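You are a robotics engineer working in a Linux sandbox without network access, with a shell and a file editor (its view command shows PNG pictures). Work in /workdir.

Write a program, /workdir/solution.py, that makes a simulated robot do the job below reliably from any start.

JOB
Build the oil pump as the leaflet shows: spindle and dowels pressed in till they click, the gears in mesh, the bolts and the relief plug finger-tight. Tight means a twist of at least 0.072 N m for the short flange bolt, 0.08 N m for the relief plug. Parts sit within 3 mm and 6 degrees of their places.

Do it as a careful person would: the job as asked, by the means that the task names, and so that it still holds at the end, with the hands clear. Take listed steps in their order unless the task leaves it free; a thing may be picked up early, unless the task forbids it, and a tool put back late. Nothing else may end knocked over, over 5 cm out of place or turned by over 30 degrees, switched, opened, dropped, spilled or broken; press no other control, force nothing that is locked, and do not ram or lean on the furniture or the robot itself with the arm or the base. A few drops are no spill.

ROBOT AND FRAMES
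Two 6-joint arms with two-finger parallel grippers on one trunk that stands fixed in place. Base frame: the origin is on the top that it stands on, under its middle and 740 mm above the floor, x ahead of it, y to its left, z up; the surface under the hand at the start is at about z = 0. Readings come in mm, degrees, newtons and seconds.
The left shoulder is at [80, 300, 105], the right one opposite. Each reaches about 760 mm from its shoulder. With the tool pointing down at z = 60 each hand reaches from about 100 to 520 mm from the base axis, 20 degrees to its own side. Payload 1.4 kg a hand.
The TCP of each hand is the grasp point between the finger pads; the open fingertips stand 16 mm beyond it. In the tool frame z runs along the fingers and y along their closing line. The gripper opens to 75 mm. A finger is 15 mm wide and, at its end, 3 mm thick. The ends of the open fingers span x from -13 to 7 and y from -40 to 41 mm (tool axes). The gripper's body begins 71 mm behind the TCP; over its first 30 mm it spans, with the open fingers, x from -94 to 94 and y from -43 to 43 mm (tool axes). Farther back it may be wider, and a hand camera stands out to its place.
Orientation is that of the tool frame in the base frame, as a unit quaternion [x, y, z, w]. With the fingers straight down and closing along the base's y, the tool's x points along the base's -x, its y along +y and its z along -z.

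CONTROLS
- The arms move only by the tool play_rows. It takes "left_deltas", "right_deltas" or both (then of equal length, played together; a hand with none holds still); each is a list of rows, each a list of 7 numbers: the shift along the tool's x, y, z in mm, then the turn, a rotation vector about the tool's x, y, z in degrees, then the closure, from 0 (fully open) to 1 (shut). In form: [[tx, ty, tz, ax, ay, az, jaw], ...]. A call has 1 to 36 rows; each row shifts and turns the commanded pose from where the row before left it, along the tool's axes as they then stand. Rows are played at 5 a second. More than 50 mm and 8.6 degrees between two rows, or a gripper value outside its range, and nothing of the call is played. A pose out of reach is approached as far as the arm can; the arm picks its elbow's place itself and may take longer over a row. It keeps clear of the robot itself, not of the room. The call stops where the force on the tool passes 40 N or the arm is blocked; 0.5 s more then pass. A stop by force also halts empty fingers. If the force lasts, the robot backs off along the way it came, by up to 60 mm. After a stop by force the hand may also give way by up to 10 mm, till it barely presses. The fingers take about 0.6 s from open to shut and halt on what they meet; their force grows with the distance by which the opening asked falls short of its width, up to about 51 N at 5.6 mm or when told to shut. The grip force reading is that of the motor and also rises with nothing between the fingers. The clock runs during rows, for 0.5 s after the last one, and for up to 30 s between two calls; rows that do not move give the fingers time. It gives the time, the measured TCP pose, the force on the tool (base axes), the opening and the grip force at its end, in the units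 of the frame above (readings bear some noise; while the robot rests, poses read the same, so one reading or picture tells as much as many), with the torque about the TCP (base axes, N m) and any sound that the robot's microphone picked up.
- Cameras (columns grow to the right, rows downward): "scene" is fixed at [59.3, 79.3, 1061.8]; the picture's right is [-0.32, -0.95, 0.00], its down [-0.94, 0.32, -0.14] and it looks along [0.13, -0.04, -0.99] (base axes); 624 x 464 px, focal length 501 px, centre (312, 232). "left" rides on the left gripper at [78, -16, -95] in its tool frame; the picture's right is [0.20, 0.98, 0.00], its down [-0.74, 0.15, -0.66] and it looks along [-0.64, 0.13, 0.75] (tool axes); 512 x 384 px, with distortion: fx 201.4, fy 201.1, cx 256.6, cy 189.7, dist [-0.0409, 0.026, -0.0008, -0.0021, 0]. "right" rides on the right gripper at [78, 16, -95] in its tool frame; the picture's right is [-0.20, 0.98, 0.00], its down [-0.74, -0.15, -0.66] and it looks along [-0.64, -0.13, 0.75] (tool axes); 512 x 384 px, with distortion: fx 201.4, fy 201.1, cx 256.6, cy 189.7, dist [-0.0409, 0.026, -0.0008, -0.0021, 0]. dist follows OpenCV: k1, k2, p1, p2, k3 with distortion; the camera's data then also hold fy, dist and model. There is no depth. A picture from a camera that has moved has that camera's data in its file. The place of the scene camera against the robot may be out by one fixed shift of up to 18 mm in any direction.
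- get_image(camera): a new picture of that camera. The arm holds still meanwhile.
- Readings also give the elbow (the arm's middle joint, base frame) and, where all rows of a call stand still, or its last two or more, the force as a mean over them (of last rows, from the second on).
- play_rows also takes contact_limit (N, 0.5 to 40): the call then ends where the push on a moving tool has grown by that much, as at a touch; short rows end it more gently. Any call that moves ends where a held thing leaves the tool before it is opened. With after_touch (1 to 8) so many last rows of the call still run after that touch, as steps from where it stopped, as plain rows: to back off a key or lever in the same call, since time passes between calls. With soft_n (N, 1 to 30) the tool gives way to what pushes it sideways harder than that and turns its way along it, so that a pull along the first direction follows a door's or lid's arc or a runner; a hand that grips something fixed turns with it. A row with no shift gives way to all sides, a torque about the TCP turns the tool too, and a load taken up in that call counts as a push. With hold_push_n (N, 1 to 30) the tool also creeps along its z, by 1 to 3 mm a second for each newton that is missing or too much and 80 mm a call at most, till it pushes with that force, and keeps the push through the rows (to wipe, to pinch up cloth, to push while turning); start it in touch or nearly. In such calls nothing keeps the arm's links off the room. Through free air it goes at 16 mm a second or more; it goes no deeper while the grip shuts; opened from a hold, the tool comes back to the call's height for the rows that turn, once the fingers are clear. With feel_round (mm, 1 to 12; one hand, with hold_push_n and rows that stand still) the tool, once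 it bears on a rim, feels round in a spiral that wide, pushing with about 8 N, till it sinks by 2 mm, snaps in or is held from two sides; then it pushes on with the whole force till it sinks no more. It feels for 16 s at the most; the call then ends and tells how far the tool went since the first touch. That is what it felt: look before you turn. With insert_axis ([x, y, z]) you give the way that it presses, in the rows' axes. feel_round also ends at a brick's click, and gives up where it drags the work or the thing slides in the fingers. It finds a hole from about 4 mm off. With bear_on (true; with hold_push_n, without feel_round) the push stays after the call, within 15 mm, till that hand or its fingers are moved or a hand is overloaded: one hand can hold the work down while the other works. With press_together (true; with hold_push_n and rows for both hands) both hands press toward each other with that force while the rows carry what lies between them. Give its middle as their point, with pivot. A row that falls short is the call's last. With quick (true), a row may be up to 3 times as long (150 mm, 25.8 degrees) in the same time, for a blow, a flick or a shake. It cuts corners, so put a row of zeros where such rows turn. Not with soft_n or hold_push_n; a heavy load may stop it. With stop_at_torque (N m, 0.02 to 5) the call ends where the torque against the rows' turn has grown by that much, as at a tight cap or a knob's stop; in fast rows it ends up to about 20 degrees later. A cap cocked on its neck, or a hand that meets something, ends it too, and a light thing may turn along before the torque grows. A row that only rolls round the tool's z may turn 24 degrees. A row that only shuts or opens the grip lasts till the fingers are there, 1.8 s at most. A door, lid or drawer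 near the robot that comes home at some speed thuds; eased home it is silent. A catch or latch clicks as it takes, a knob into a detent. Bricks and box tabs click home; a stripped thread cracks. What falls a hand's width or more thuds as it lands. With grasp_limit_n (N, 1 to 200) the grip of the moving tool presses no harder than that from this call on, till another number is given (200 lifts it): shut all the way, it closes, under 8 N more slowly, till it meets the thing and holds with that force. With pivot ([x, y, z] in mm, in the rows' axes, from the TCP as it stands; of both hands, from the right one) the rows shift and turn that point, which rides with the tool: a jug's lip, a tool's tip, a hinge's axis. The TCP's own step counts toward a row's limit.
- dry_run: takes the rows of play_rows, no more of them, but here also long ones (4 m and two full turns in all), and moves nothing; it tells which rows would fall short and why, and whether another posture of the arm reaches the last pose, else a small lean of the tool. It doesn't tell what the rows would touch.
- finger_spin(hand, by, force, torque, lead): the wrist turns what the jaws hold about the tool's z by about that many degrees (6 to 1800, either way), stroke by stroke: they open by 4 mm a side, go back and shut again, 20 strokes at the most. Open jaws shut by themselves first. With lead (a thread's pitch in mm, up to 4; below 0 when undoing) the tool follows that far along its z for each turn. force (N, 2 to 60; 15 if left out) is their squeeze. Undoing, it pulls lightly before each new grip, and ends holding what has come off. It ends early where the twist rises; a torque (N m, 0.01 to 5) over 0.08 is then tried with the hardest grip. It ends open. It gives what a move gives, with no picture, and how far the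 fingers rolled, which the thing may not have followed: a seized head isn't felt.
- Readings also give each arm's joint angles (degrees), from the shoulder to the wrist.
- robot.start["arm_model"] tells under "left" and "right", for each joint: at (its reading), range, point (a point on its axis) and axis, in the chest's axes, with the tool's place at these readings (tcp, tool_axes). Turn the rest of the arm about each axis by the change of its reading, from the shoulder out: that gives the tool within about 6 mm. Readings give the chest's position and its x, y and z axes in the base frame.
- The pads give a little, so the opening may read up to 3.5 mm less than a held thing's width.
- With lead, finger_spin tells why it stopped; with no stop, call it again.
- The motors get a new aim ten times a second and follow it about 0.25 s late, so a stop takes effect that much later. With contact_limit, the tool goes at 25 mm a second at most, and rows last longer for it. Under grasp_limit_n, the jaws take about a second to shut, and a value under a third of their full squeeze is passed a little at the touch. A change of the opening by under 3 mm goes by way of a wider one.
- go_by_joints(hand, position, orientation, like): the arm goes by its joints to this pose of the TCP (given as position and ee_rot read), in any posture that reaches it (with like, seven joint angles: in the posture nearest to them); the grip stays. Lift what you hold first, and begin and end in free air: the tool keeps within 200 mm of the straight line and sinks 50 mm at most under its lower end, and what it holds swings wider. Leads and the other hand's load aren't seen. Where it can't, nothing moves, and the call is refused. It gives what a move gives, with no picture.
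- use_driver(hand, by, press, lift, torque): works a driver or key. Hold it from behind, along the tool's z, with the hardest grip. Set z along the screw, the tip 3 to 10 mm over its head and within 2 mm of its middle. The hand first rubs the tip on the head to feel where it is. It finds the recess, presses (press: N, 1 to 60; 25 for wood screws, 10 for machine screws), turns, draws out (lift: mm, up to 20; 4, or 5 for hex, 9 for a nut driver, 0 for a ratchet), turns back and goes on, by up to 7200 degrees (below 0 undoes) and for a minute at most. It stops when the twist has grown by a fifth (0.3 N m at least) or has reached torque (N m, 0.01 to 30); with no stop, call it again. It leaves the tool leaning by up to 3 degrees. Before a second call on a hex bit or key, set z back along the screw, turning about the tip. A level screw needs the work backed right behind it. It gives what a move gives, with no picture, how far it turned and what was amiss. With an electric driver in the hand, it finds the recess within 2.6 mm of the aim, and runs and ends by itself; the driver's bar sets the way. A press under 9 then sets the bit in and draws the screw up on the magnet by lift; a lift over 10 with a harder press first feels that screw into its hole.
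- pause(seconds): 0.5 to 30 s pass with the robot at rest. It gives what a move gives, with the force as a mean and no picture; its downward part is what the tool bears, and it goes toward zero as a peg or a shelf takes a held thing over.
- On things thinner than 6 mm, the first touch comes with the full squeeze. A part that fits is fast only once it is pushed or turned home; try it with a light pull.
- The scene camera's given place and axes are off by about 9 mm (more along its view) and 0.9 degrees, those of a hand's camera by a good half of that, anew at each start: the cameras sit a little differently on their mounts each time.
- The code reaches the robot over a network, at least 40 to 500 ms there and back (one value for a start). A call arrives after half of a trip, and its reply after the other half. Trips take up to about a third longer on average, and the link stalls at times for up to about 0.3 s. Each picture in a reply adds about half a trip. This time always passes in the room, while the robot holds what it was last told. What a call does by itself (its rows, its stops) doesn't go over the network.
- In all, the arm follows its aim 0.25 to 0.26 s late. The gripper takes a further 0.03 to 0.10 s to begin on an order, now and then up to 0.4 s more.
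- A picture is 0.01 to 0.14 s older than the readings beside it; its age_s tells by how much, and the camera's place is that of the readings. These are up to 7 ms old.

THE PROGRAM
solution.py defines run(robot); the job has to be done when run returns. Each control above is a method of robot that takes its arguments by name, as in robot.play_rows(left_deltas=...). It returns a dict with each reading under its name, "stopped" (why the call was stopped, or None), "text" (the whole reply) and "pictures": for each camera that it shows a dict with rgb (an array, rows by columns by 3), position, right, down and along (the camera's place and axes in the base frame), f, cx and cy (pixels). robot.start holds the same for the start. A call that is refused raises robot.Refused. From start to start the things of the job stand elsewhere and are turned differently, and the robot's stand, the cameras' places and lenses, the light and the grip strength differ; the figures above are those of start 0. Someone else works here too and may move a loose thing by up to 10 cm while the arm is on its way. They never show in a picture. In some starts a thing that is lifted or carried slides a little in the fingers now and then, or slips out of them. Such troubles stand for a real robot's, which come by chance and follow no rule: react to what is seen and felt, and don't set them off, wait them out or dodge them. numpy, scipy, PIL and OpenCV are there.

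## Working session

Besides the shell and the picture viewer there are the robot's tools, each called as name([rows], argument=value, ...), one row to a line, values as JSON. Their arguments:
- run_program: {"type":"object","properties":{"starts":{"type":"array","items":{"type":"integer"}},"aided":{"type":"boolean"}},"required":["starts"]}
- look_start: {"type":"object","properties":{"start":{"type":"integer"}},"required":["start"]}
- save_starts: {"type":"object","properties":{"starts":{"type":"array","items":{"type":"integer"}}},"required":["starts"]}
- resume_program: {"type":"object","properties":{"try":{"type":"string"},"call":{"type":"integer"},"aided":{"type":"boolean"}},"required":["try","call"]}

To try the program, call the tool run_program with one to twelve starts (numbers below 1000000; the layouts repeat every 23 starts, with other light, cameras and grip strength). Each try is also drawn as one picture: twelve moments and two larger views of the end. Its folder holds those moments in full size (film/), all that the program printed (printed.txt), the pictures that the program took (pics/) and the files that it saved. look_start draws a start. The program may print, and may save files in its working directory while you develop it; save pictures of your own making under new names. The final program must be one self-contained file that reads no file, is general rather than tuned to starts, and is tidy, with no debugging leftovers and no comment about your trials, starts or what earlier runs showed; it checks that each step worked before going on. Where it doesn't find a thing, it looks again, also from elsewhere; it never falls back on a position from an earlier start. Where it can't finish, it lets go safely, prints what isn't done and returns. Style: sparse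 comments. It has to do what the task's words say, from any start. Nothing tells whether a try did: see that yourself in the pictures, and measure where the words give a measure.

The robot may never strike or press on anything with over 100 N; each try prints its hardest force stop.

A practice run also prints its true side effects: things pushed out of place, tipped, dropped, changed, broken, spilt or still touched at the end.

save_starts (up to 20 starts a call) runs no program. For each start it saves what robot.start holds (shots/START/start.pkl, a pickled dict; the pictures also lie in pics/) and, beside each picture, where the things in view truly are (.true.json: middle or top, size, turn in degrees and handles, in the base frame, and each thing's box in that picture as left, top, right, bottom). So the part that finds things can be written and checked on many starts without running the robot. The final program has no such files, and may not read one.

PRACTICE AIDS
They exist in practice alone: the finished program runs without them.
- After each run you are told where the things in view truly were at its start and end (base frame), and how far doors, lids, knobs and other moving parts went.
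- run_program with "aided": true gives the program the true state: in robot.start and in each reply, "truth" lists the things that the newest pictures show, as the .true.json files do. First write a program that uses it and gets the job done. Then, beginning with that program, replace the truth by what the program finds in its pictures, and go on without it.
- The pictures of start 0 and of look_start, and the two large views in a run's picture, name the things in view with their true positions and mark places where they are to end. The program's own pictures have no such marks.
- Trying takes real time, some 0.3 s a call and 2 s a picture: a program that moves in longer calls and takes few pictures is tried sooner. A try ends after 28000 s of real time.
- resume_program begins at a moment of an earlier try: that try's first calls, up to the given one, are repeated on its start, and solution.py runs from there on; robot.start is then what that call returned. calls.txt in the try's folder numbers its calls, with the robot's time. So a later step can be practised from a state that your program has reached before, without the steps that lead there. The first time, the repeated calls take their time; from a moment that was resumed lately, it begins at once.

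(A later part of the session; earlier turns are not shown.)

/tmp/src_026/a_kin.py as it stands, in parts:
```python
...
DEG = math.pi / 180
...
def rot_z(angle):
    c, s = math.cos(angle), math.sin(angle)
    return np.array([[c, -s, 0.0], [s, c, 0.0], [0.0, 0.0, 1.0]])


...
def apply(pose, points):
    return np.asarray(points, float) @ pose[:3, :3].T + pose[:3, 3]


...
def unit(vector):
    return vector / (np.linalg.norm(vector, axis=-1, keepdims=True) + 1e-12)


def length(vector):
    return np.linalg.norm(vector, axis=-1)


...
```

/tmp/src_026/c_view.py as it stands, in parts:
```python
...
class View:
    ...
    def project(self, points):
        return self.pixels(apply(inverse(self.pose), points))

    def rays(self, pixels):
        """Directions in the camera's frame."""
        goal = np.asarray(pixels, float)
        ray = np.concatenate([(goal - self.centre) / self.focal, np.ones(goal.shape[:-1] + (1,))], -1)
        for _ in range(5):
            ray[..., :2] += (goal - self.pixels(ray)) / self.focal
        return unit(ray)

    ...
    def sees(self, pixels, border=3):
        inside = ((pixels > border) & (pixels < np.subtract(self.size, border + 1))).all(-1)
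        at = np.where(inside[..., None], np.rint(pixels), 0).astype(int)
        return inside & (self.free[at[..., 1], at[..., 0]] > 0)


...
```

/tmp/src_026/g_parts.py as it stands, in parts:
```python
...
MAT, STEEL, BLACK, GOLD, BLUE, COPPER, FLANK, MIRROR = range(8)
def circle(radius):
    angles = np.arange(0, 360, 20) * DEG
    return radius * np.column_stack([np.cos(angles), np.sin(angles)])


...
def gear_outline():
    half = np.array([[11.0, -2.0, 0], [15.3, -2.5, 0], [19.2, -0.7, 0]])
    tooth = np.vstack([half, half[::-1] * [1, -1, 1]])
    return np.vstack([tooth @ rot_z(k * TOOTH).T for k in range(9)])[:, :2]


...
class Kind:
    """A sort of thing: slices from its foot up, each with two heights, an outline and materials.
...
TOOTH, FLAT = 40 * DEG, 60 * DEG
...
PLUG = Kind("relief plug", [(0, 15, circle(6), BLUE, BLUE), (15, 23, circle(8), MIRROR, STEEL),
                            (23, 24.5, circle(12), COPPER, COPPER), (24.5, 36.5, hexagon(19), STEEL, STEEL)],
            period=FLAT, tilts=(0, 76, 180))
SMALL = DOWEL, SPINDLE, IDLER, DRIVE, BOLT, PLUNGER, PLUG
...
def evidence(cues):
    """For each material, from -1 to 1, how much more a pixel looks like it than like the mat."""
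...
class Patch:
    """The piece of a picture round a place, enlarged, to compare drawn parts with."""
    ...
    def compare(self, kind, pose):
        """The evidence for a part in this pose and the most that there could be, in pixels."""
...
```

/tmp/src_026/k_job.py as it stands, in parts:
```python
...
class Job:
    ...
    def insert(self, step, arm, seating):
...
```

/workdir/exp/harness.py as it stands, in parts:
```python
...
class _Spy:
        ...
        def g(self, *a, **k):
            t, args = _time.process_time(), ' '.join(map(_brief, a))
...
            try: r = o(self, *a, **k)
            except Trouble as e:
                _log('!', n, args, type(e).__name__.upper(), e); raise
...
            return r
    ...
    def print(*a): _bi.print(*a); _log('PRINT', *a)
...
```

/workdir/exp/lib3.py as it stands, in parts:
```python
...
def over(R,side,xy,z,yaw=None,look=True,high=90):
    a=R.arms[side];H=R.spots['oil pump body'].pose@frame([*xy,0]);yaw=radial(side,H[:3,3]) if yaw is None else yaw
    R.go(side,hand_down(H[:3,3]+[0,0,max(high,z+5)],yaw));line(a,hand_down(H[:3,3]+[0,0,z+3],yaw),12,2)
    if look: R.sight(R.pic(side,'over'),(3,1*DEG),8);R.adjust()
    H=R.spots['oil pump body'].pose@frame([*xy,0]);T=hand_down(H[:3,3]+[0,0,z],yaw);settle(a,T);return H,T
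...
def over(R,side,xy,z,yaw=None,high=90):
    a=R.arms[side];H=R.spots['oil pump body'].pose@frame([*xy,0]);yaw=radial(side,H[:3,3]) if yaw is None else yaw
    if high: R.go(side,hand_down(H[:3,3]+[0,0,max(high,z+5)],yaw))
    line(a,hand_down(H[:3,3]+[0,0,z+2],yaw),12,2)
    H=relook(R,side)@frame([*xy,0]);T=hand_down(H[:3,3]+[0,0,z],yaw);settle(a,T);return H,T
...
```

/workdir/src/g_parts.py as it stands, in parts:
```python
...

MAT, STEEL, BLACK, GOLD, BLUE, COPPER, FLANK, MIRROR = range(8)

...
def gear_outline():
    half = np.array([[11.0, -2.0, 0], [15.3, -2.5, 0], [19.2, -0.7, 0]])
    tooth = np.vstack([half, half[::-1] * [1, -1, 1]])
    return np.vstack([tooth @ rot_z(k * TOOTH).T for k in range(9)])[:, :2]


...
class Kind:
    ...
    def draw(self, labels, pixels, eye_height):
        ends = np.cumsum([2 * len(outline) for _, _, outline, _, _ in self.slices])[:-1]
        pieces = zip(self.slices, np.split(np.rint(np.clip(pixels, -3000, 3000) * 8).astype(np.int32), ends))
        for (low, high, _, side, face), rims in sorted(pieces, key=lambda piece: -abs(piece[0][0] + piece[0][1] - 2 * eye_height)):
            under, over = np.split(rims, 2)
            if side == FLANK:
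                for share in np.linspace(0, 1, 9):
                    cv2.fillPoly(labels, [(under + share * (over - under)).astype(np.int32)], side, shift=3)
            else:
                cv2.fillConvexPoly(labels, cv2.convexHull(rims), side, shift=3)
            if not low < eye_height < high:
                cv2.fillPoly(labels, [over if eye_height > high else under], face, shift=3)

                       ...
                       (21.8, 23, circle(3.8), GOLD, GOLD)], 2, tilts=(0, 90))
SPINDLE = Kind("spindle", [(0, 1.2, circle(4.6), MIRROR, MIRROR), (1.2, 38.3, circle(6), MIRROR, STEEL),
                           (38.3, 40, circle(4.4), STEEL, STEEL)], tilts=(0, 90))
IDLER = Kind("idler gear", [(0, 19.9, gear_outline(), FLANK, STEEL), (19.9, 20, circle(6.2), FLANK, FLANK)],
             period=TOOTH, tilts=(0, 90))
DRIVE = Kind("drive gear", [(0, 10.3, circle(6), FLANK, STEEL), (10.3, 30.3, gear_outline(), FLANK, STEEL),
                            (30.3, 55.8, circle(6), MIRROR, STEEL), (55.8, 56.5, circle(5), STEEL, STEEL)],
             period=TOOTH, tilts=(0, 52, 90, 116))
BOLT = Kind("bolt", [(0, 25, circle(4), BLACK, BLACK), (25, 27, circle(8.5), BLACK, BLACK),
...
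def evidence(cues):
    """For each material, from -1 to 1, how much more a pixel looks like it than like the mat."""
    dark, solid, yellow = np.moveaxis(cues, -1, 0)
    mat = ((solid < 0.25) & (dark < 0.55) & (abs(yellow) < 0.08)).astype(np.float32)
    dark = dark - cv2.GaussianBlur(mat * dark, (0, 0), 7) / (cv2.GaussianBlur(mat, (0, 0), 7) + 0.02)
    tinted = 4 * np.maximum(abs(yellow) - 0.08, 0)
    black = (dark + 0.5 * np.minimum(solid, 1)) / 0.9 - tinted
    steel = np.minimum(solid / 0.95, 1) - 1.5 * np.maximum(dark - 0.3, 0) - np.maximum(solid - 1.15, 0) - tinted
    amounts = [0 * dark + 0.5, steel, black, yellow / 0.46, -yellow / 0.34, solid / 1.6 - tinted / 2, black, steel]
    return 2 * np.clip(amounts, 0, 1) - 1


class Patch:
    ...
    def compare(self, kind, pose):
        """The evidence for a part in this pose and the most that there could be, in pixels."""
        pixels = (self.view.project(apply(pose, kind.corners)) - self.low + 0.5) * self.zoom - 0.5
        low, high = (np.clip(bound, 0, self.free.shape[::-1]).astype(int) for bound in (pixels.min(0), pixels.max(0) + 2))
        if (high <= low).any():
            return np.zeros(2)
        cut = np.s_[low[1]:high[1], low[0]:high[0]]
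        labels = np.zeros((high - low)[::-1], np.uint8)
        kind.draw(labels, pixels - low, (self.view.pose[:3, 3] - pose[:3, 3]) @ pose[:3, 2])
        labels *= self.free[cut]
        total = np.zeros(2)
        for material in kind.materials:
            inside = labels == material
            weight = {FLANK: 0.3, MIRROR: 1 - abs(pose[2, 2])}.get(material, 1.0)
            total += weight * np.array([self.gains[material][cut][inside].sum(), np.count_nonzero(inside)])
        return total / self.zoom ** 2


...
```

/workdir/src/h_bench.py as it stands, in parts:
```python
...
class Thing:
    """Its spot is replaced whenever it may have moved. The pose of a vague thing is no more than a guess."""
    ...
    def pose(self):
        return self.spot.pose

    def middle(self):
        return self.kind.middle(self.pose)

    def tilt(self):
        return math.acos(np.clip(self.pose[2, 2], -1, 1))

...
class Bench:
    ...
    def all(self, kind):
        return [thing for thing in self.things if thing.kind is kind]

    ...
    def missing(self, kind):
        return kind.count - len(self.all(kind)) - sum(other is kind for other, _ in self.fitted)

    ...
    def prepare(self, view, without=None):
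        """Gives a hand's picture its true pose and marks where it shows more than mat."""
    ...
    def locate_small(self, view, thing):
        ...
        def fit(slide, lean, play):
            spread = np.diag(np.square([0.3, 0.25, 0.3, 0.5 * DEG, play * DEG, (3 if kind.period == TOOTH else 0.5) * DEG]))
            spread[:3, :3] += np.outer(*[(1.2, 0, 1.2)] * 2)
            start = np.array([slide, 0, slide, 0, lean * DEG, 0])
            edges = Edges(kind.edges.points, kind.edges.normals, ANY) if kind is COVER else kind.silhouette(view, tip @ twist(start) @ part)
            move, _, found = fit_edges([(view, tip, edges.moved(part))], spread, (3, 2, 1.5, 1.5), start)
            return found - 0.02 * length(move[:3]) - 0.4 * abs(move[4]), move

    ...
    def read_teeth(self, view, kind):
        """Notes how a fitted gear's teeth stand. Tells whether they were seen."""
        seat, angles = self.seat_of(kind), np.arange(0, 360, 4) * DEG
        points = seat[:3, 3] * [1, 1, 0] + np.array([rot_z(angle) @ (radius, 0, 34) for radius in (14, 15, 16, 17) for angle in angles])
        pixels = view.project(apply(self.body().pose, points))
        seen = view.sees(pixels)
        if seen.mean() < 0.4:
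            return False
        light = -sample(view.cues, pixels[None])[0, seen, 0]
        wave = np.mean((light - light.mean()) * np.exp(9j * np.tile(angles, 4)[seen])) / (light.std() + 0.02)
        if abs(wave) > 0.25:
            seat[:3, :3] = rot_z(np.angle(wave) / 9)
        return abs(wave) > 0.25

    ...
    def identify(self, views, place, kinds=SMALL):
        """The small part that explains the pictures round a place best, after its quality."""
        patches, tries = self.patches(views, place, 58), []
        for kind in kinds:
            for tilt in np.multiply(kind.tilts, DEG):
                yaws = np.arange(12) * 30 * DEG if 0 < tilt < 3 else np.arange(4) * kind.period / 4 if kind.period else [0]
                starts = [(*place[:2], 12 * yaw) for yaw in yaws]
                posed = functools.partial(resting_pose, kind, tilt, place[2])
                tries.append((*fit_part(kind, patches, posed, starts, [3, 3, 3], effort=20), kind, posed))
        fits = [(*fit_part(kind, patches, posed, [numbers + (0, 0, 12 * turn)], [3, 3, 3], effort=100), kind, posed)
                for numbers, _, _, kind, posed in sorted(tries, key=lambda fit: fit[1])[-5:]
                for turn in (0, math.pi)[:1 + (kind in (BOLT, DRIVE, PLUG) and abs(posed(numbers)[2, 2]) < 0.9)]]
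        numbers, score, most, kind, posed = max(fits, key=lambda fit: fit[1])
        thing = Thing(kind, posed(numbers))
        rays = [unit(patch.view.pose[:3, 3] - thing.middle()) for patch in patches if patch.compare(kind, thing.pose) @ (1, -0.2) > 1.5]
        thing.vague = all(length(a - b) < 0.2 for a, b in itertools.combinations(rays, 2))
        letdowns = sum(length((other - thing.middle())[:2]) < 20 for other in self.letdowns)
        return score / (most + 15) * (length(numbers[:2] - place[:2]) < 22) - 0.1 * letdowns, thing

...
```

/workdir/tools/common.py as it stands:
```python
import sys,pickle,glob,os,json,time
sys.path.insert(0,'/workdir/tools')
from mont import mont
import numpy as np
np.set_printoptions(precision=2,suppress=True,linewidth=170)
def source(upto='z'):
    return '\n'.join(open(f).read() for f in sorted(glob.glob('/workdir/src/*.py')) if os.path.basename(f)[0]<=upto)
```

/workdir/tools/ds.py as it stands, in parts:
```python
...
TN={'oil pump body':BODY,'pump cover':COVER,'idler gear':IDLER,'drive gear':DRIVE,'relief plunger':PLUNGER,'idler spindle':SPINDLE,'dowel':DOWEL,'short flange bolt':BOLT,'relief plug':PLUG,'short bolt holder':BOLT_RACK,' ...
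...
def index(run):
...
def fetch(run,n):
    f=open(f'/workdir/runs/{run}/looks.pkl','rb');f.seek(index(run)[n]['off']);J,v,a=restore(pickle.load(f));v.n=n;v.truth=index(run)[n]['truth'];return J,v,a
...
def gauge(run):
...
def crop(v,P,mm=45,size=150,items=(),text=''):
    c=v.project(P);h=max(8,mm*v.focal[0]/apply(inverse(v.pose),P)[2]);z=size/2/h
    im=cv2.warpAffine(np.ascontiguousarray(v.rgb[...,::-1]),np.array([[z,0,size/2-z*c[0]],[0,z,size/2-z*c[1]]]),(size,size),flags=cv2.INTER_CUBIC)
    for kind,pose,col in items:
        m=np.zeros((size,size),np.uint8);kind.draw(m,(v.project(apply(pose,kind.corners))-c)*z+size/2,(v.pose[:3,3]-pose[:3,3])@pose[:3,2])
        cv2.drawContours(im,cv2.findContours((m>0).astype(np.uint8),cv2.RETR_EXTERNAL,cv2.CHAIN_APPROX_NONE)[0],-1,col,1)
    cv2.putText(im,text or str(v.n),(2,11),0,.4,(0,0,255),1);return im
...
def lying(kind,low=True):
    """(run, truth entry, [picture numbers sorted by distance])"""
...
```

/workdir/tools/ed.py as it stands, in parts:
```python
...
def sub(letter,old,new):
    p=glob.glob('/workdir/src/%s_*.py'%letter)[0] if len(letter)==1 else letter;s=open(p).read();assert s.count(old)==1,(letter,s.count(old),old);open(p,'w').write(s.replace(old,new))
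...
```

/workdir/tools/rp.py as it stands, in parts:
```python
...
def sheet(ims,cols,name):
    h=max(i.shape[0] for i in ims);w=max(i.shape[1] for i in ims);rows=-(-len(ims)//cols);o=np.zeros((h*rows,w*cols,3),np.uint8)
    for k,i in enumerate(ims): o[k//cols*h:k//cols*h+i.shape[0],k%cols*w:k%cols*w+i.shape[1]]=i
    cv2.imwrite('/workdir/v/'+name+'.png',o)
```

```bash
cd /workdir; cat tools/ds.py; cat tools/rp.py; cat exp/harness.py; cat tools/ed.py; cat tools/par
```

```text
# dataset access: index(run) -> list of dict(n, off, side, pose, truth, load); fetch(run,n) -> (J,v,arm); gauge(run) truth->my world
exec(open('/workdir/tools/rp.py').read())
import re
TN={'oil pump body':BODY,'pump cover':COVER,'idler gear':IDLER,'drive gear':DRIVE,'relief plunger':PLUNGER,'idler spindle':SPINDLE,'dowel':DOWEL,'short flange bolt':BOLT,'relief plug':PLUG,'short bolt holder':BOLT_RACK,'pump parts holder':PARTS_RACK}
@functools.cache
def index(run):
    p=f'/tmp/ix_{run}.pkl'
    if not os.path.exists(p):
        f=open(f'/workdir/runs/{run}/looks.pkl','rb');out={}
        while True:
            off=f.tell()
            try: d=pickle.load(f)
            except EOFError: break
            q=d['picture'];out[d['n']]=dict(off=off,side=d['side'],truth=d['truth'] or [],pose=frame(q['position'],np.column_stack([q['right'],q['down'],q['along']])))
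        pickle.dump(out,open(p,'wb'))
    return pickle.load(open(p,'rb'))
def fetch(run,n):
    f=open(f'/workdir/runs/{run}/looks.pkl','rb');f.seek(index(run)[n]['off']);J,v,a=restore(pickle.load(f));v.n=n;v.truth=index(run)[n]['truth'];return J,v,a
@functools.cache
def gauge(run):
    st=glob.glob(f'/workdir/runs/{run}/state_0_*')[0];B=_loads(open(st,'rb').read()).bench;n0=int(st.split('_')[-1])
    T={(t['name'],*t['centre']):t for n,d in index(run).items() if n<n0 for t in d['truth'] if t['name'] in TN};A=[];Q=[]
    for t in T.values():
        for th in B.all(TN[t['name']]):
            q=apply(th.pose,[19.5,0,0])[:2] if th.kind is BODY else th.middle()[:2]
            if length(q-t['centre'][:2])<28: A.append(t['centre'][:2]);Q.append(q)
    A,Q=np.array(A),np.array(Q);a,b=A-A.mean(0),Q-Q.mean(0);th=np.arctan2((a[:,0]*b[:,1]-a[:,1]*b[:,0]).sum(),(a*b).sum())
    return frame([*Q.mean(0),0],rot_z(th))@frame([*-A.mean(0),0])
def crop(v,P,mm=45,size=150,items=(),text=''):
    c=v.project(P);h=max(8,mm*v.focal[0]/apply(inverse(v.pose),P)[2]);z=size/2/h
    im=cv2.warpAffine(np.ascontiguousarray(v.rgb[...,::-1]),np.array([[z,0,size/2-z*c[0]],[0,z,size/2-z*c[1]]]),(size,size),flags=cv2.INTER_CUBIC)
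    for kind,pose,col in items:
        m=np.zeros((size,size),np.uint8);kind.draw(m,(v.project(apply(pose,kind.corners))-c)*z+size/2,(v.pose[:3,3]-pose[:3,3])@pose[:3,2])
        cv2.drawContours(im,cv2.findContours((m>0).astype(np.uint8),cv2.RETR_EXTERNAL,cv2.CHAIN_APPROX_NONE)[0],-1,col,1)
    cv2.putText(im,text or str(v.n),(2,11),0,.4,(0,0,255),1);return im
ALL=sorted(os.path.basename(p) for r in ('021','024','026','027','028','029') for p in glob.glob(f'/workdir/runs/{r}_*') if os.path.exists(p+'/looks.pkl'))
def lying(kind,low=True):
    """(run, truth entry, [picture numbers sorted by distance])"""
    for run in ALL:
        seen={}
        for n,d in index(run).items():
            for t in d['truth']:
                if TN.get(t['name']) is kind and (t.get('tilt') or 0)>10 and (t['centre'][2]<21)==low:
                    c=apply(inverse(d['pose']),t['centre'])
                    key=next((k for k in seen if length(np.subtract(k,t['centre']))<2.5),tuple(t['centre']))
                    if c[2]>0 and abs(c[0]/c[2])<1.2 and abs(c[1]/c[2])<.9: seen.setdefault(key,(t,[]))[1].append((length(c),n))
        for t,ns in seen.values():
            if len(ns)>=2: yield run,t,[n for _,n in sorted(ns)]
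if __name__=='__main__' and sys.argv[0].endswith('ds.py'):
    ims=[];per=int(sys.argv[2])
    for name in sys.argv[1].split(','):
      for run,t,ns in list(lying(globals()[name]))[:int(sys.argv[3])]:
        P=apply(gauge(run),t['centre']);row=[];rays=[]
        for n in ns:
            r=unit(index(run)[n]['pose'][:3,3]-P)
            if len(row)<per and all(length(r-q)>.3 for q in rays): rays.append(r);row.append(crop(fetch(run,n)[1],P,42,text=run[1:3]+'_'+run[9:]+' %d'%n))
        ims+=row+[np.zeros((9,9,3),np.uint8)]*(per-len(row))
    sheet(ims,per*(9//per),'a')
from common import *
exec(source()+open('/workdir/exp/harness.py').read())
def looks(run):
    f=open(glob.glob(f'/workdir/runs/{run}')[0]+'/looks.pkl','rb')
    while True:
        try: yield pickle.load(f)
        except EOFError: return
def upgrade(B):
    for k,v in Bench(B.models).__dict__.items(): B.__dict__.setdefault(k,v)
    for t in B.things+B.fixtures: t.__dict__.setdefault('vague',False)
def restore(d):
    J=_loads(d['state']);upgrade(J.bench);p=dict(d['picture']);p['rgb']=cv2.imdecode(p['rgb'],-1);R=J.rig;arm=R.arms[d['side']=='right']
    R.call=lambda *a,**k:{'pictures':{d['side']:p}}
    v=R.look(arm);v.rgb=p['rgb'];return J,v,arm
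def overlay(v,items,z=2):
    im=cv2.resize(np.ascontiguousarray(v.rgb[...,::-1]),None,fx=z,fy=z,interpolation=cv2.INTER_CUBIC)
    m=cv2.resize(v.free,None,fx=z,fy=z);im[cv2.morphologyEx(m,cv2.MORPH_GRADIENT,np.ones((2,2)))>0]=(255,0,255)
    for pts,c in items:
        for x,y in pts: cv2.circle(im,(int((x+.5)*z),int((y+.5)*z)),1,c,-1)
    return im
def sheet(ims,cols,name):
    h=max(i.shape[0] for i in ims);w=max(i.shape[1] for i in ims);rows=-(-len(ims)//cols);o=np.zeros((h*rows,w*cols,3),np.uint8)
    for k,i in enumerate(ims): o[k//cols*h:k//cols*h+i.shape[0],k%cols*w:k%cols*w+i.shape[1]]=i
    cv2.imwrite('/workdir/v/'+name+'.png',o)


# ================= practice harness (never part of the final program)
import pickle as _pk, io as _io, time as _time, traceback as _tb, builtins as _bi, os as _os, zlib as _zl
np.set_printoptions(precision=2, suppress=True, linewidth=170)
_G = globals()
_KINDS = {k.name: k for k in LARGE + SMALL + (POLE, PLATE)}
class _P(_pk.Pickler):
    def persistent_id(s, o):
        if isinstance(o, Kind): return ('k', o.name)
        if isinstance(o, type) and _G.get(o.__name__) is o and o.__module__ == Job.__module__: return ('c', o.__name__)
        if isinstance(o, (_Spy, View)): return ('n', 0)
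class _U(_pk.Unpickler):
    def persistent_load(s, p): return _KINDS[p[1]] if p[0] == 'k' else _G[p[1]] if p[0] == 'c' else None
def _dumps(o):
    f = _io.BytesIO(); _P(f).dump(o); return _zl.compress(f.getvalue(), 1)
def _loads(b): return _U(_io.BytesIO(_zl.decompress(b))).load()
_SHORT = {'oil pump body': 'body', 'pump cover': 'cover', 'idler gear': 'idler', 'drive gear': 'drive', 'relief plunger': 'plunger', 'idler spindle': 'spindle', 'dowel': 'dowel', 'short flange bolt': 'bolt', 'relief plug': 'plug'}
class _Spy:
    def __init__(s, robot, n):
        s.robot, s.start, s.Refused, s.n, s.seen, s.truth = robot, robot.start, robot.Refused, n, {}, robot.start.get('truth')
        s.note(robot.start); s.drop = None; s.random = np.random.default_rng(int(np.asarray(robot.start['pictures']['scene']['rgb']).sum()) if robot.start.get('pictures') and 'scene' in robot.start['pictures'] else n)
    def note(s, r):
        out = []
        for t in r.get('truth') or []:
            key = (t['name'], *t['centre'], t.get('yaw'), t.get('tilt'))
            if key not in s.seen:
                s.seen[key] = 1
                out.append('%s(%d,%d z%d..%d y%d t%d)' % (_SHORT.get(t['name'], t['name']), *t['centre'][:2], *t.get('foot_top_z', (0, 0)), t.get('yaw') or 0, t.get('tilt') or 0))
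        s.truth = r.get('truth') or s.truth
        return ' '.join(out)
    def __getattr__(s, name):
        def call(**kw):
            k = 'left' if 'left_deltas' in kw else 'right'; arm = _JOB.rig.arms[k == 'right']
            if name == 'play_rows' and arm.load and s.drop is not None:
                s.drop -= 1
                if s.drop < 0:
                    s.drop = None; s.n += 1; jaw = max(0, 1 - (arm.width() + 7) / 75)
                    _log('  %d INJECTED DROP' % s.n, s.note(s.robot.play_rows(**{k + '_deltas': [[0] * 6 + [jaw]] * 3 + [[0] * 6 + [1]]})))
                    kw = {k + '_deltas': [[0] * 6 + [1]]}; r = s.robot.play_rows(**kw); s.n += 1
                    _log('  %d AFTER' % s.n, s.note(r)); return {**r, 'stopped': 'the held thing left the tool'}
            r = getattr(s.robot, name)(**kw); s.n += 1
            if name == 'get_image':
                _log('  %d PIC %s' % (s.n, kw['camera']), s.note(r)); s.picture = r
            elif name == 'dry_run':
                if 'every row' not in r['text']: _log('  %d DRY' % s.n, r['text'][:170])
            else:
                k = 'left' if 'left_deltas' in kw else 'right'
                extra = [l for l in r['text'].split('\n') if not l.startswith(('left_', 'right_', 'time', 'chest', 'left joints', 'right joints', 'truth'))]
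                arm = _JOB.rig.arms[k == 'right']; old = _JOB.rig.readings; _JOB.rig.readings = {**old, **r}
                tip, want = apply(arm.pose(), TIP), apply(arm.pose(arm.command), TIP); yaw = heading(arm.pose()) / DEG; _JOB.rig.readings = old
                _log('  %d %.0fs %s%d%s tip %.1f %.1f %.1f y%.0f miss %.1f %.1f %.1f F %.0f %.0f %.0f M%.2f w%.1f/%.0f' % (
                    s.n, r['time_s'], k[0].upper(), len(kw[k + '_deltas']), ''.join(o[0] for o in kw if 'deltas' not in o), *tip, yaw, *(tip - want),
                    *r[k + '_wrist_force'], r[k + '_wrist_torque'][2], r[k + '_gripper_width'], r[k + '_gripper_force']), *(['##', r['stopped'], extra] if extra or r['stopped'] else []), s.note(r))
            return r
        return call
def _log(*a): _bi.print(*a, file=_OUT, flush=True)
def _brief(o):
    if isinstance(o, np.ndarray) and o.shape == (4, 4): return '<%.1f %.1f %.1f y%.1f t%.1f>' % (*o[:3, 3], heading(o) / DEG, math.acos(min(1, abs(o[2, 2]))) / DEG)
    if isinstance(o, Load): return ('hold' if o.attitude is None else 'PINCH') + '(%.1f %.1f %.1f s%.1f y%.1f)' % (*o.hold[:3, 3], slant(o.hold) / DEG, heading(o.hold) / DEG)
    if isinstance(o, (Step, Thing)): return o.kind.name + (_brief(o.pose) + '?' * getattr(o, 'vague', 0) if isinstance(o, Thing) else '')
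    if isinstance(o, (Kind,)): return o.name
    if isinstance(o, Arm): return o.side
    if isinstance(o, View): return _brief(o.load) if o.load else ''
    if isinstance(o, (tuple, list)): return '[' + ' '.join(map(_brief, o[:6])) + ']'
    if isinstance(o, (float, np.floating)): return '%.2f' % o
    return str(o) if isinstance(o, (int, bool, np.bool_, str, type(None))) else ''
def _trace(c, *names):
    def wrap_(n, o):
        def g(self, *a, **k):
            t, args = _time.process_time(), ' '.join(map(_brief, a))
            if n in ('fit', 'take_head', 'set_down', 'pick_up', 'finish', 'insert', 'shift_body'): _log('>', n, args)
            try: r = o(self, *a, **k)
            except Trouble as e:
                _log('!', n, args, type(e).__name__.upper(), e); raise
            if n not in ('fit', 'take_head', 'finish', 'insert'): _log(' .', n, args, '->', _brief(r), '(%.1fs)' % (_time.process_time() - t))
            return r
        return g
    for n in names: setattr(c, n, wrap_(n, getattr(c, n)))
def _state():
    rig = _JOB.rig; old = rig.readings; rig.readings = {k: v for k, v in old.items() if k != 'pictures'}
    b = _dumps(_JOB); rig.readings = old; return b
_run = run
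def run(robot):
    global _OUT, _JOB, print
    _OUT = open('out.txt', 'w'); looks = open('looks.pkl', 'wb')
    def print(*a): _bi.print(*a); _log('PRINT', *a)
    resume = _G.get('RESUME')
    spy = _Spy(robot, int(resume.split('_')[-1]) if resume else 0)
    _trace(Job, 'fit', 'take_head', 'set_down', 'pick_up', 'choose_grasp', 'finish', 'confirm', 'insert', 'shift_body')
    _trace(Bench, *[n for n in ('locate', 'measure_load', 'read_teeth', 'shows_fitted', 'take_in', 'find_again', 'find_stray') if hasattr(Bench, n)])
    _trace(Descent, 'wiggle', 'tap', 'slide_in', 'press_in'); _trace(Screwing, 'run_down', 'tighten')
    if 'DROPS' in _G: Job.PATIENCE = 420
    if _G.get('NOSCREW'):
        Screwing.run_down = lambda s: s.stroke(0, 22.5, 3, quick=True)
        Screwing.tighten = lambda s: s.arm.play([s.arm.aim(s.tool(s.yaw)), s.handling.release])
    init, insist, look, bearings = Job.__init__, Job.insist, Rig.look, Rig.get_bearings
    def init_(self, r):
        global _JOB
        init(self, r); _JOB = self
        if resume:
            self.__dict__.update(_loads(open(resume, 'rb').read()).__dict__)
            self.rig.robot, self.rig.readings = r, {**self.rig.readings, **r.start}
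    def insist_(self, step):
        if self.done >= _G.get('UPTO', 99): raise Stuck('practice ends here')
        open('state_%d_%d' % (self.done, spy.n), 'wb').write(_state()); _log('=== STEP', self.done, step.kind.name, 'call', spy.n)
        if self.done in _G.get('SKIP', ()): return
        spy.drop = None
        if spy.random.random() < _G.get('DROPS', 0): spy.drop = int(spy.random.choice([1, 1, 2, 3, 3, 4, 5]))
        try: insist(self, step)
        except Stuck:
            if 'DROPS' not in _G: raise
            _log('PRINT GAVE UP', step.kind.name); self.finish()
        except Exception: _log('CRASH', _tb.format_exc()); raise
        if _G.get('BORE') and self.done in (5, 10):
            try:
                self.draw_back(); rig = self.rig; place = apply(self.bench.body().pose, (*TOWER_AXIS, 0))
                for lean, z, yaw, arm in itertools.product((18, 10), (190, 210), np.arange(0, 360, 20) * DEG, rig.arms):
                    tool = hand_down((0, 0, 0), yaw, lean * DEG); tool = shifted(tool, place + z * UP - (tool @ arm.model.mount)[:3, 3])
                    q = arm.model.posture(tool, 0, 3)
                    if q is not None and rig.room(arm, 75).clearance(q) > 16 and apply(tool, TIP)[2] > 76:
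                        rig.park(rig.other(arm)); rig.travel(arm, q); rig.look(arm); _log('BORE', self.done, spy.n); break
            except Trouble: pass
    def look_(self, arm):
        v = look(self, arm); p = dict(spy.picture['pictures'][arm.side]); p['rgb'] = cv2.imencode('.png', np.asarray(p['rgb'], np.uint8))[1]
        _pk.dump(dict(n=spy.n, side=arm.side, picture=p, truth=spy.picture.get('truth'), state=_state()), looks); looks.flush(); return v
    def bearings_(self):
        if not resume: bearings(self)
        _log('THINGS', ' '.join(_brief(t) for t in self.bench.things), 'MISSING', [k.name for k in SMALL + LARGE if self.bench.missing(k)])
    Job.__init__, Job.insist, Rig.look, Rig.get_bearings = init_, insist_, look_, bearings_
    try: _run(spy)
    except Exception: _log('CRASH', _tb.format_exc()); _bi.print('CRASH', _tb.format_exc()[-300:])
import glob
def sub(letter,old,new):
    p=glob.glob('/workdir/src/%s_*.py'%letter)[0] if len(letter)==1 else letter;s=open(p).read();assert s.count(old)==1,(letter,s.count(old),old);open(p,'w').write(s.replace(old,new))
def swap(letter,start,end,new):
    p=glob.glob('/workdir/src/%s_*.py'%letter)[0] if len(letter)==1 else letter;s=open(p).read();assert s.count(start)==1,(letter,s.count(start),start);i=s.index(start);j=s.index(end,i+1) if end else len(s);open(p,'w').write(s[:i]+new+s[j:])
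export OMP_NUM_THREADS=1 OPENBLAS_NUM_THREADS=1; cd /workdir/tools
python $1 "list($2)[::2]" $3 > /tmp/o0 2>&1 & python $1 "list($2)[1::2]" $3 > /tmp/o1 2>&1; wait; cat /tmp/o0 /tmp/o1
```

```bash
cd /workdir/tools; export OMP_NUM_THREADS=1; cat > id.py <<'EOF'
# identify test on lying cases: id.py KINDS [show]
exec(open('/workdir/tools/ds.py').read())
def case(run,t,ns,per=3):
    P=apply(gauge(run),t['centre']);rays=[];out=[]
    for n in ns:
        r=unit(index(run)[n]['pose'][:3,3]-P)
        if len(out)<per and all(length(r-q)>.3 for q in rays):
            J,v,a=fetch(run,n)
            if v.sees(v.project(P)) and not v.load: rays.append(r);out.append((J,v))
    if not out: return P,None,[]
    B=max(out,key=lambda o:o[1].n)[0].bench
    B.things=[th for th in B.things if not(th.kind in SMALL and length((th.middle()-P)[:2])<(40 if th.kind is TN[t['name']] else 12))];B.letdowns=[]
    for _,v in out: B.prepare(v)
    return P,B,[v for _,v in out]
if sys.argv[0].endswith('id.py'):
  ims=[]
  for name in sys.argv[1].split(','):
    kind=globals()[name]
    for run,t,ns in lying(kind):
        P,B,vs=case(run,t,ns)
        if not vs or B.mat is None: continue
        q,th=B.identify(vs,P*[1,1,0]+[3,-3,0])
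        err=length((th.middle()-P)[:2])
        th2=Thing(th.kind,th.pose);loc=B.locate_small(copy.copy(vs[0]),th2)
        print(run,name,'tilt',t['tilt'],'z',t['foot_top_z'],len(vs),'->',th.kind.name,'q%.2f tilt %.0f err %.1f'%(q,th.tilt()/DEG,err),'vague'*th.vague,'loc',None if loc is None else '%.1f'%length((th2.middle()-P)[:2]))
        if len(sys.argv)>2 and (sys.argv[2]=='all' or th.kind is not kind or err>5 or q<.3 or loc is None):
            ims+=[crop(v,P,42,150,[(th.kind,th.pose,(0,0,255))],text=run[1:3]+'_'+run[9:]+' %d'%v.n) for v in vs]+[np.zeros((9,9,3),np.uint8)]*(3-len(vs))
  if ims: sheet(ims,9,'a')
EOF
time python id.py DRIVE all
```

```text
024_start7 DRIVE tilt 90 z [-4.0, 40.0] 3 -> drive gear q0.35 tilt 90 err 6.5  loc None
026_start47 DRIVE tilt 90 z [-6.0, 42.0] 3 -> spindle q0.59 tilt 90 err 8.2  loc 1.7
026_start47 DRIVE tilt 90 z [-6.0, 42.0] 3 -> spindle q0.56 tilt 90 err 1.6  loc 1.1
026_start47 DRIVE tilt 90 z [-6.0, 42.0] 3 -> relief plug q0.53 tilt 0 err 9.9  loc 11.8
026_start47 DRIVE tilt 90 z [-6.0, 42.0] 3 -> drive gear q0.49 tilt 90 err 5.7  loc 6.0
026_start59 DRIVE tilt 116 z [-19.0, 54.0] 3 -> drive gear q0.42 tilt 116 err 5.1  loc 5.7
026_start59 DRIVE tilt 116 z [-19.0, 54.0] 3 -> bolt q0.70 tilt 80 err 6.0  loc 4.6
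026_start60 DRIVE tilt 90 z [-8.0, 44.0] 3 -> drive gear q0.39 tilt 0 err 6.6  loc 5.2
026_start61 DRIVE tilt 90 z [-6.0, 42.0] 3 -> drive gear q0.49 tilt 90 err 5.0  loc 7.5
026_start66 DRIVE tilt 90 z [-4.0, 40.0] 3 -> idler gear q0.45 tilt 0 err 5.8  loc 8.4
026_start68 DRIVE tilt 90 z [-8.0, 45.0] 3 -> bolt q0.73 tilt 80 err 8.5  loc 8.5
real	0m27.196s
user	0m26.953s
sys	0m0.192s
```

View /workdir/v/a.png

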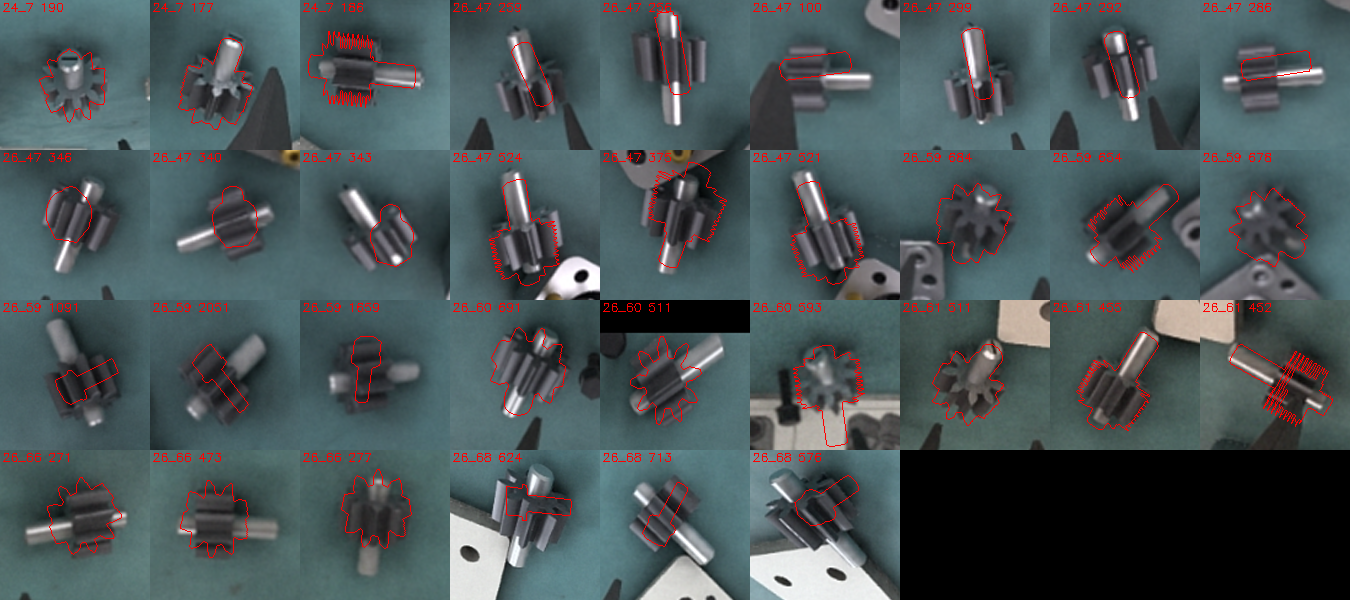

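```bash
cd /workdir/tools; export OMP_NUM_THREADS=1; cp -r /workdir/src /workdir/src_026b; cat > /tmp/e.py <<'EOF'
import sys;sys.path.insert(0,'/workdir/tools')
from ed import *
sub('g',"""    half = np.array([[11.0, -2.0, 0], [15.3, -2.5, 0], [19.2, -0.7, 0]])
""","""    half = np.array([[-11.0, 2.0, 0], [-15.3, 2.5, 0], [-19.2, 0.7, 0]])
""")
sub('h',"rot_z(np.angle(wave) / 9)","rot_z(np.angle(-wave) / 9)")
sub('g',"tilts=(0, 52, 90, 116)","tilts=(0, 90, 40, 116)")
EOF
python /tmp/e.py
cat > ev_show.py <<'EOF'
exec(open('/workdir/tools/id.py').read())
ims=[]
for name in sys.argv[1].split(','):
  kind=globals()[name]
  for run,t,ns in list(lying(kind))[::int(sys.argv[2])]:
    P,B,vs=case(run,t,ns,2)
    for v in vs:
        ims.append(crop(v,P,42,110,text=run[9:]));w=copy.copy(v)
        d,s,y=np.moveaxis(v.cues,-1,0)
        for im in (s/1.2,d/2+.5):
            w.rgb=np.repeat((np.clip(im,0,1)*255).astype(np.uint8)[...,None],3,2);ims.append(crop(w,P,42,110,text=' '))
sheet(ims,12,'a')
EOF
python ev_show.py DRIVE,PLUG,SPINDLE 2
```

```text
(no output)
```

View /workdir/v/a.png

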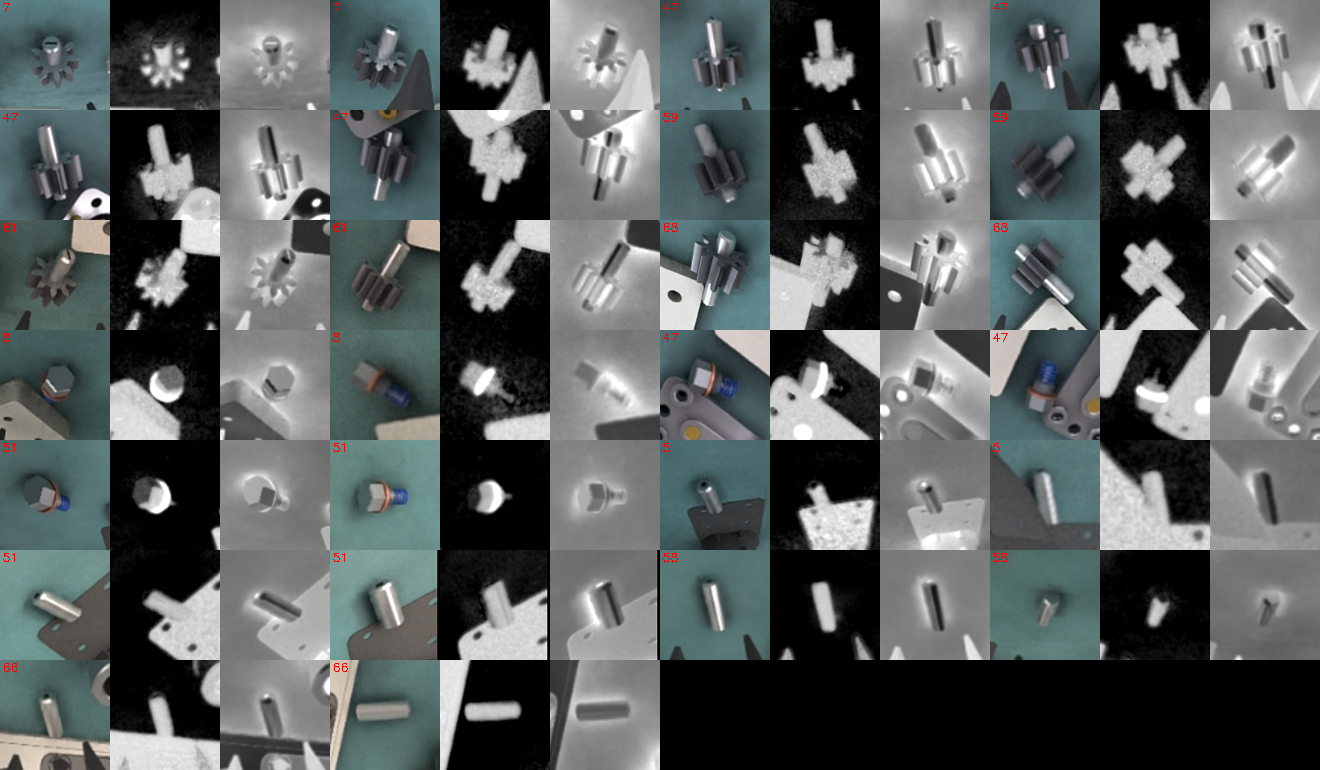

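```bash
cd /workdir/tools; export OMP_NUM_THREADS=1; cat > /tmp/e.py <<'EOF'
import sys;sys.path.insert(0,'/workdir/tools')
from ed import *
sub('g',"MAT, STEEL, BLACK, GOLD, BLUE, COPPER, FLANK, MIRROR = range(8)","MAT, STEEL, BLACK, GOLD, BLUE, COPPER, FLANK, MIRROR, FACE = range(9)")
sub('g',"""SPINDLE = Kind("spindle", [(0, 1.2, circle(4.6), MIRROR, MIRROR), (1.2, 38.3, circle(6), MIRROR, STEEL),
                           (38.3, 40, circle(4.4), STEEL, STEEL)], tilts=(0, 90))
IDLER = Kind("idler gear", [(0, 19.9, gear_outline(), FLANK, STEEL), (19.9, 20, circle(6.2), FLANK, FLANK)],
             period=TOOTH, tilts=(0, 90))
DRIVE = Kind("drive gear", [(0, 10.3, circle(6), FLANK, STEEL), (10.3, 30.3, gear_outline(), FLANK, STEEL),
                            (30.3, 55.8, circle(6), MIRROR, STEEL), (55.8, 56.5, circle(5), STEEL, STEEL)],""",
"""SPINDLE = Kind("spindle", [(0, 1.2, circle(4.6), MIRROR, FACE), (1.2, 38.3, circle(6), MIRROR, FACE),
                           (38.3, 40, circle(4.4), STEEL, FACE)], tilts=(0, 90))
IDLER = Kind("idler gear", [(0, 19.9, gear_outline(), FLANK, FACE), (19.9, 20, circle(6.2), FLANK, FLANK)],
             period=TOOTH, tilts=(0, 90))
DRIVE = Kind("drive gear", [(0, 10.3, circle(6), FLANK, FACE), (10.3, 30.3, gear_outline(), FLANK, FACE),
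                            (30.3, 55.8, circle(6), MIRROR, FACE), (55.8, 56.5, circle(5), STEEL, FACE)],""")
sub('g',"""    steel = np.minimum(solid / 0.95, 1) - 1.5 * np.maximum(dark - 0.3, 0) - np.maximum(solid - 1.15, 0) - tinted
    amounts = [0 * dark + 0.5, steel, black, yellow / 0.46, -yellow / 0.34, solid / 1.6 - tinted / 2, black, steel]
""","""    grey = np.minimum(solid / 0.95, 1) - np.maximum(solid - 1.15, 0) - tinted
    steel, copper = grey - 1.5 * np.maximum(dark - 0.3, 0), solid / 1.6 - tinted / 2
    amounts = [0 * dark + 0.5, steel, black, yellow / 0.46, -yellow / 0.34, copper, np.maximum(black, grey), steel, steel]
""")
sub('g',"""        total = np.zeros(2)
        for material in kind.materials:
            inside = labels == material
            weight = {FLANK: 0.3, MIRROR: 1 - abs(pose[2, 2])}.get(material, 1.0)
            total += weight * np.array([self.gains[material][cut][inside].sum(), np.count_nonzero(inside)])
""","""        total, upright = np.zeros(2), abs(pose[2, 2])
        weights = {FLANK: 1 - 0.7 * upright, MIRROR: 1 - upright, FACE: 0.2 + 0.8 * upright}  # steep steel mirrors the mat
        for material in kind.materials:
            inside = labels == material
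            total += weights.get(material, 1.0) * np.array([self.gains[material][cut][inside].sum(), np.count_nonzero(inside)])
""")
EOF
python /tmp/e.py; (python id.py PLUG,SPINDLE,IDLER > /tmp/o1 &  python id.py DRIVE all; wait; cat /tmp/o1)
```

```text
024_start7 DRIVE tilt 90 z [-4.0, 40.0] 3 -> drive gear q0.66 tilt 90 err 1.8  loc 4.7
026_start47 DRIVE tilt 90 z [-6.0, 42.0] 3 -> drive gear q0.74 tilt 90 err 2.4  loc 1.5
026_start47 DRIVE tilt 90 z [-6.0, 42.0] 3 -> drive gear q0.70 tilt 90 err 1.4  loc 1.5
026_start47 DRIVE tilt 90 z [-6.0, 42.0] 3 -> drive gear q0.74 tilt 90 err 1.9  loc 1.5
026_start47 DRIVE tilt 90 z [-6.0, 42.0] 3 -> drive gear q0.77 tilt 90 err 2.0  loc 2.3
026_start59 DRIVE tilt 116 z [-19.0, 54.0] 3 -> idler gear q0.70 tilt 90 err 5.0  loc 5.4
026_start59 DRIVE tilt 116 z [-19.0, 54.0] 3 -> drive gear q0.58 tilt 90 err 1.3  loc 2.0
026_start60 DRIVE tilt 90 z [-8.0, 44.0] 3 -> drive gear q0.71 tilt 90 err 1.0  loc 1.7
026_start61 DRIVE tilt 90 z [-6.0, 42.0] 3 -> drive gear q0.68 tilt 90 err 1.7  loc 0.9
026_start66 DRIVE tilt 90 z [-4.0, 40.0] 3 -> drive gear q0.69 tilt 90 err 1.8  loc 1.9
026_start68 DRIVE tilt 90 z [-8.0, 45.0] 3 -> drive gear q0.75 tilt 90 err 1.3  loc 1.4
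024_start8 PLUG tilt 76 z [-10.0, 31.0] 3 -> relief plug q0.35 tilt 76 err 1.5  loc 2.4
024_start9 PLUG tilt 76 z [-10.0, 31.0] 3 -> relief plug q0.36 tilt 76 err 3.1  loc 4.9
026_start47 PLUG tilt 76 z [-8.0, 29.0] 3 -> drive gear q0.00 tilt 90 err 28.7  loc 28.9
026_start49 PLUG tilt 76 z [-10.0, 31.0] 3 -> relief plug q0.38 tilt 76 err 2.9  loc 3.2
026_start51 PLUG tilt 76 z [-10.0, 31.0] 3 -> relief plug q0.17 tilt 76 err 2.2 vague loc 5.2
024_start5 SPINDLE tilt 90 z [-1.0, 13.0] 3 -> spindle q0.48 tilt 90 err 3.7  loc 5.0
026_start51 SPINDLE tilt 90 z [-1.0, 13.0] 3 -> spindle q0.30 tilt 90 err 2.5  loc 4.3
026_start51 SPINDLE tilt 90 z [-1.0, 13.0] 3 -> spindle q0.45 tilt 90 err 0.6  loc 1.0
026_start58 SPINDLE tilt 90 z [-2.0, 14.0] 3 -> spindle q0.58 tilt 90 err 0.7  loc 2.4
026_start58 SPINDLE tilt 90 z [-2.0, 14.0] 3 -> spindle q0.62 tilt 90 err 1.1  loc 1.0
026_start66 SPINDLE tilt 36 z [-1.0, 39.0] 3 -> spindle q0.58 tilt 0 err 11.4  loc 11.3
026_start66 SPINDLE tilt 90 z [-2.0, 14.0] 3 -> spindle q0.61 tilt 90 err 3.3  loc 3.4
026_start68 SPINDLE tilt 90 z [-2.0, 14.0] 3 -> spindle q0.55 tilt 90 err 0.6  loc 2.9
```

View /workdir/v/a.png

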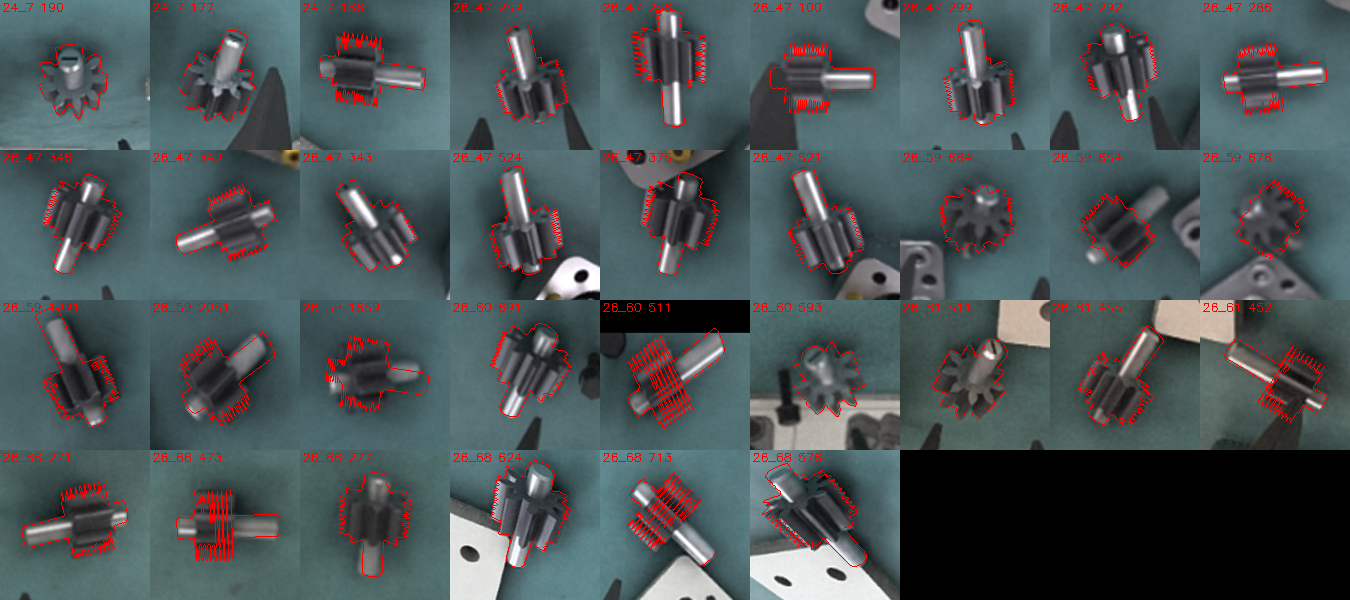

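```bash
cd /workdir/tools; export OMP_NUM_THREADS=1; cat > /tmp/e.py <<'EOF'
import sys;sys.path.insert(0,'/workdir/tools')
from ed import *
sub('g',"""            if side == FLANK:
                for share in np.linspace(0, 1, 9):
                    cv2.fillPoly(labels, [(under + share * (over - under)).astype(np.int32)], side, shift=3)
            else:
                cv2.fillConvexPoly(labels, cv2.convexHull(rims), side, shift=3)
""","""            convex = [rims[::6], *np.hstack([under.reshape(9, 6, 2), over.reshape(9, 6, 2)])] if len(over) == 54 else [rims]
            for points in convex:
                cv2.fillConvexPoly(labels, cv2.convexHull(points), side, shift=3)
""")
sub('h',"numbers, score, most, kind, posed = max(fits, key=lambda fit: fit[1])","numbers, score, most, kind, posed = max(fits, key=merit)")
sub('h',"sorted(tries, key=lambda fit: fit[1])[-5:]","sorted(tries, key=merit)[-5:]")
sub('h',"""        patches, tries = self.patches(views, place, 58), []
""","""        def merit(fit):
            return fit[1] * (1.3 if self.missing(fit[3]) else 1)

        patches, tries = self.patches(views, place, 58), []
""")
EOF
python /tmp/e.py; cat > pm.py <<'EOF'
exec(open('/workdir/tools/id.py').read())
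ims=[]
for run,t,ns in lying(PLUG):
    P,B,vs=case(run,t,ns,3)
    q,th=B.identify(vs,P*[1,1,0],[PLUG]);print(run,'q%.2f'%q,th.middle()-P,th.tilt()/DEG)
    for v in vs:
        p=Patch(v,P,58);o=[]
        for m in (STEEL,BLUE,COPPER,MIRROR):
            k=copy.copy(PLUG);k.materials={m};a=p.compare(k,th.pose);o.append('%d:%.0f/%.0f'%(m,*a))
        print('   ',v.n,*o)
        ims+=[crop(v,P,28,160,[(th.kind,th.pose,(0,0,255))],text=run[9:]+' %d'%v.n)]
        w=copy.copy(v);g=evidence(v.cues);w.rgb=(np.dstack([g[COPPER],g[STEEL],g[BLUE]])*127+128).astype(np.uint8);w.rgb[v.plain==0]//=2;ims.append(crop(w,P,28,160,text=' '))
sheet(ims,6,'a')
EOF
python pm.py
```

```text
024_start8 q0.35 [-0.82 -1.2   0.49] 76.0
    594 1:81/449 4:11/23 5:42/87 7:0/0
    575 1:99/257 4:112/151 5:32/47 7:10/88
    588 1:26/72 4:19/53 5:17/40 7:8/27
024_start9 q0.36 [ 2.24 -2.11  0.49] 76.0
    635 1:47/254 4:185/238 5:46/92 7:3/103
    625 1:46/194 4:64/109 5:16/35 7:-0/54
    631 1:13/157 4:74/115 5:4/27 7:17/61
026_start47 q0.60 [0.79 0.47 0.49] 76.0
    1176 1:210/384 4:144/181 5:48/64 7:-0/90
    1341 1:123/188 4:133/161 5:46/56 7:19/74
    1326 1:86/151 4:115/135 5:45/54 7:17/60
026_start49 q0.38 [ 2.43 -1.61  0.49] 76.0
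    1040 1:158/450 4:249/311 5:64/75 7:22/148
    919 1:-40/410 4:89/123 5:46/75 7:-4/44
    910 1:52/162 4:121/149 5:44/64 7:16/63
026_start51 q0.17 [ 1.8  -0.13  0.49] 76.0
    420 1:67/808 4:36/145 5:41/136 7:-29/42
    1376 1:40/398 4:108/131 5:49/85 7:9/47
    1370 1:-38/808 4:145/173 5:98/151 7:-2/46
```

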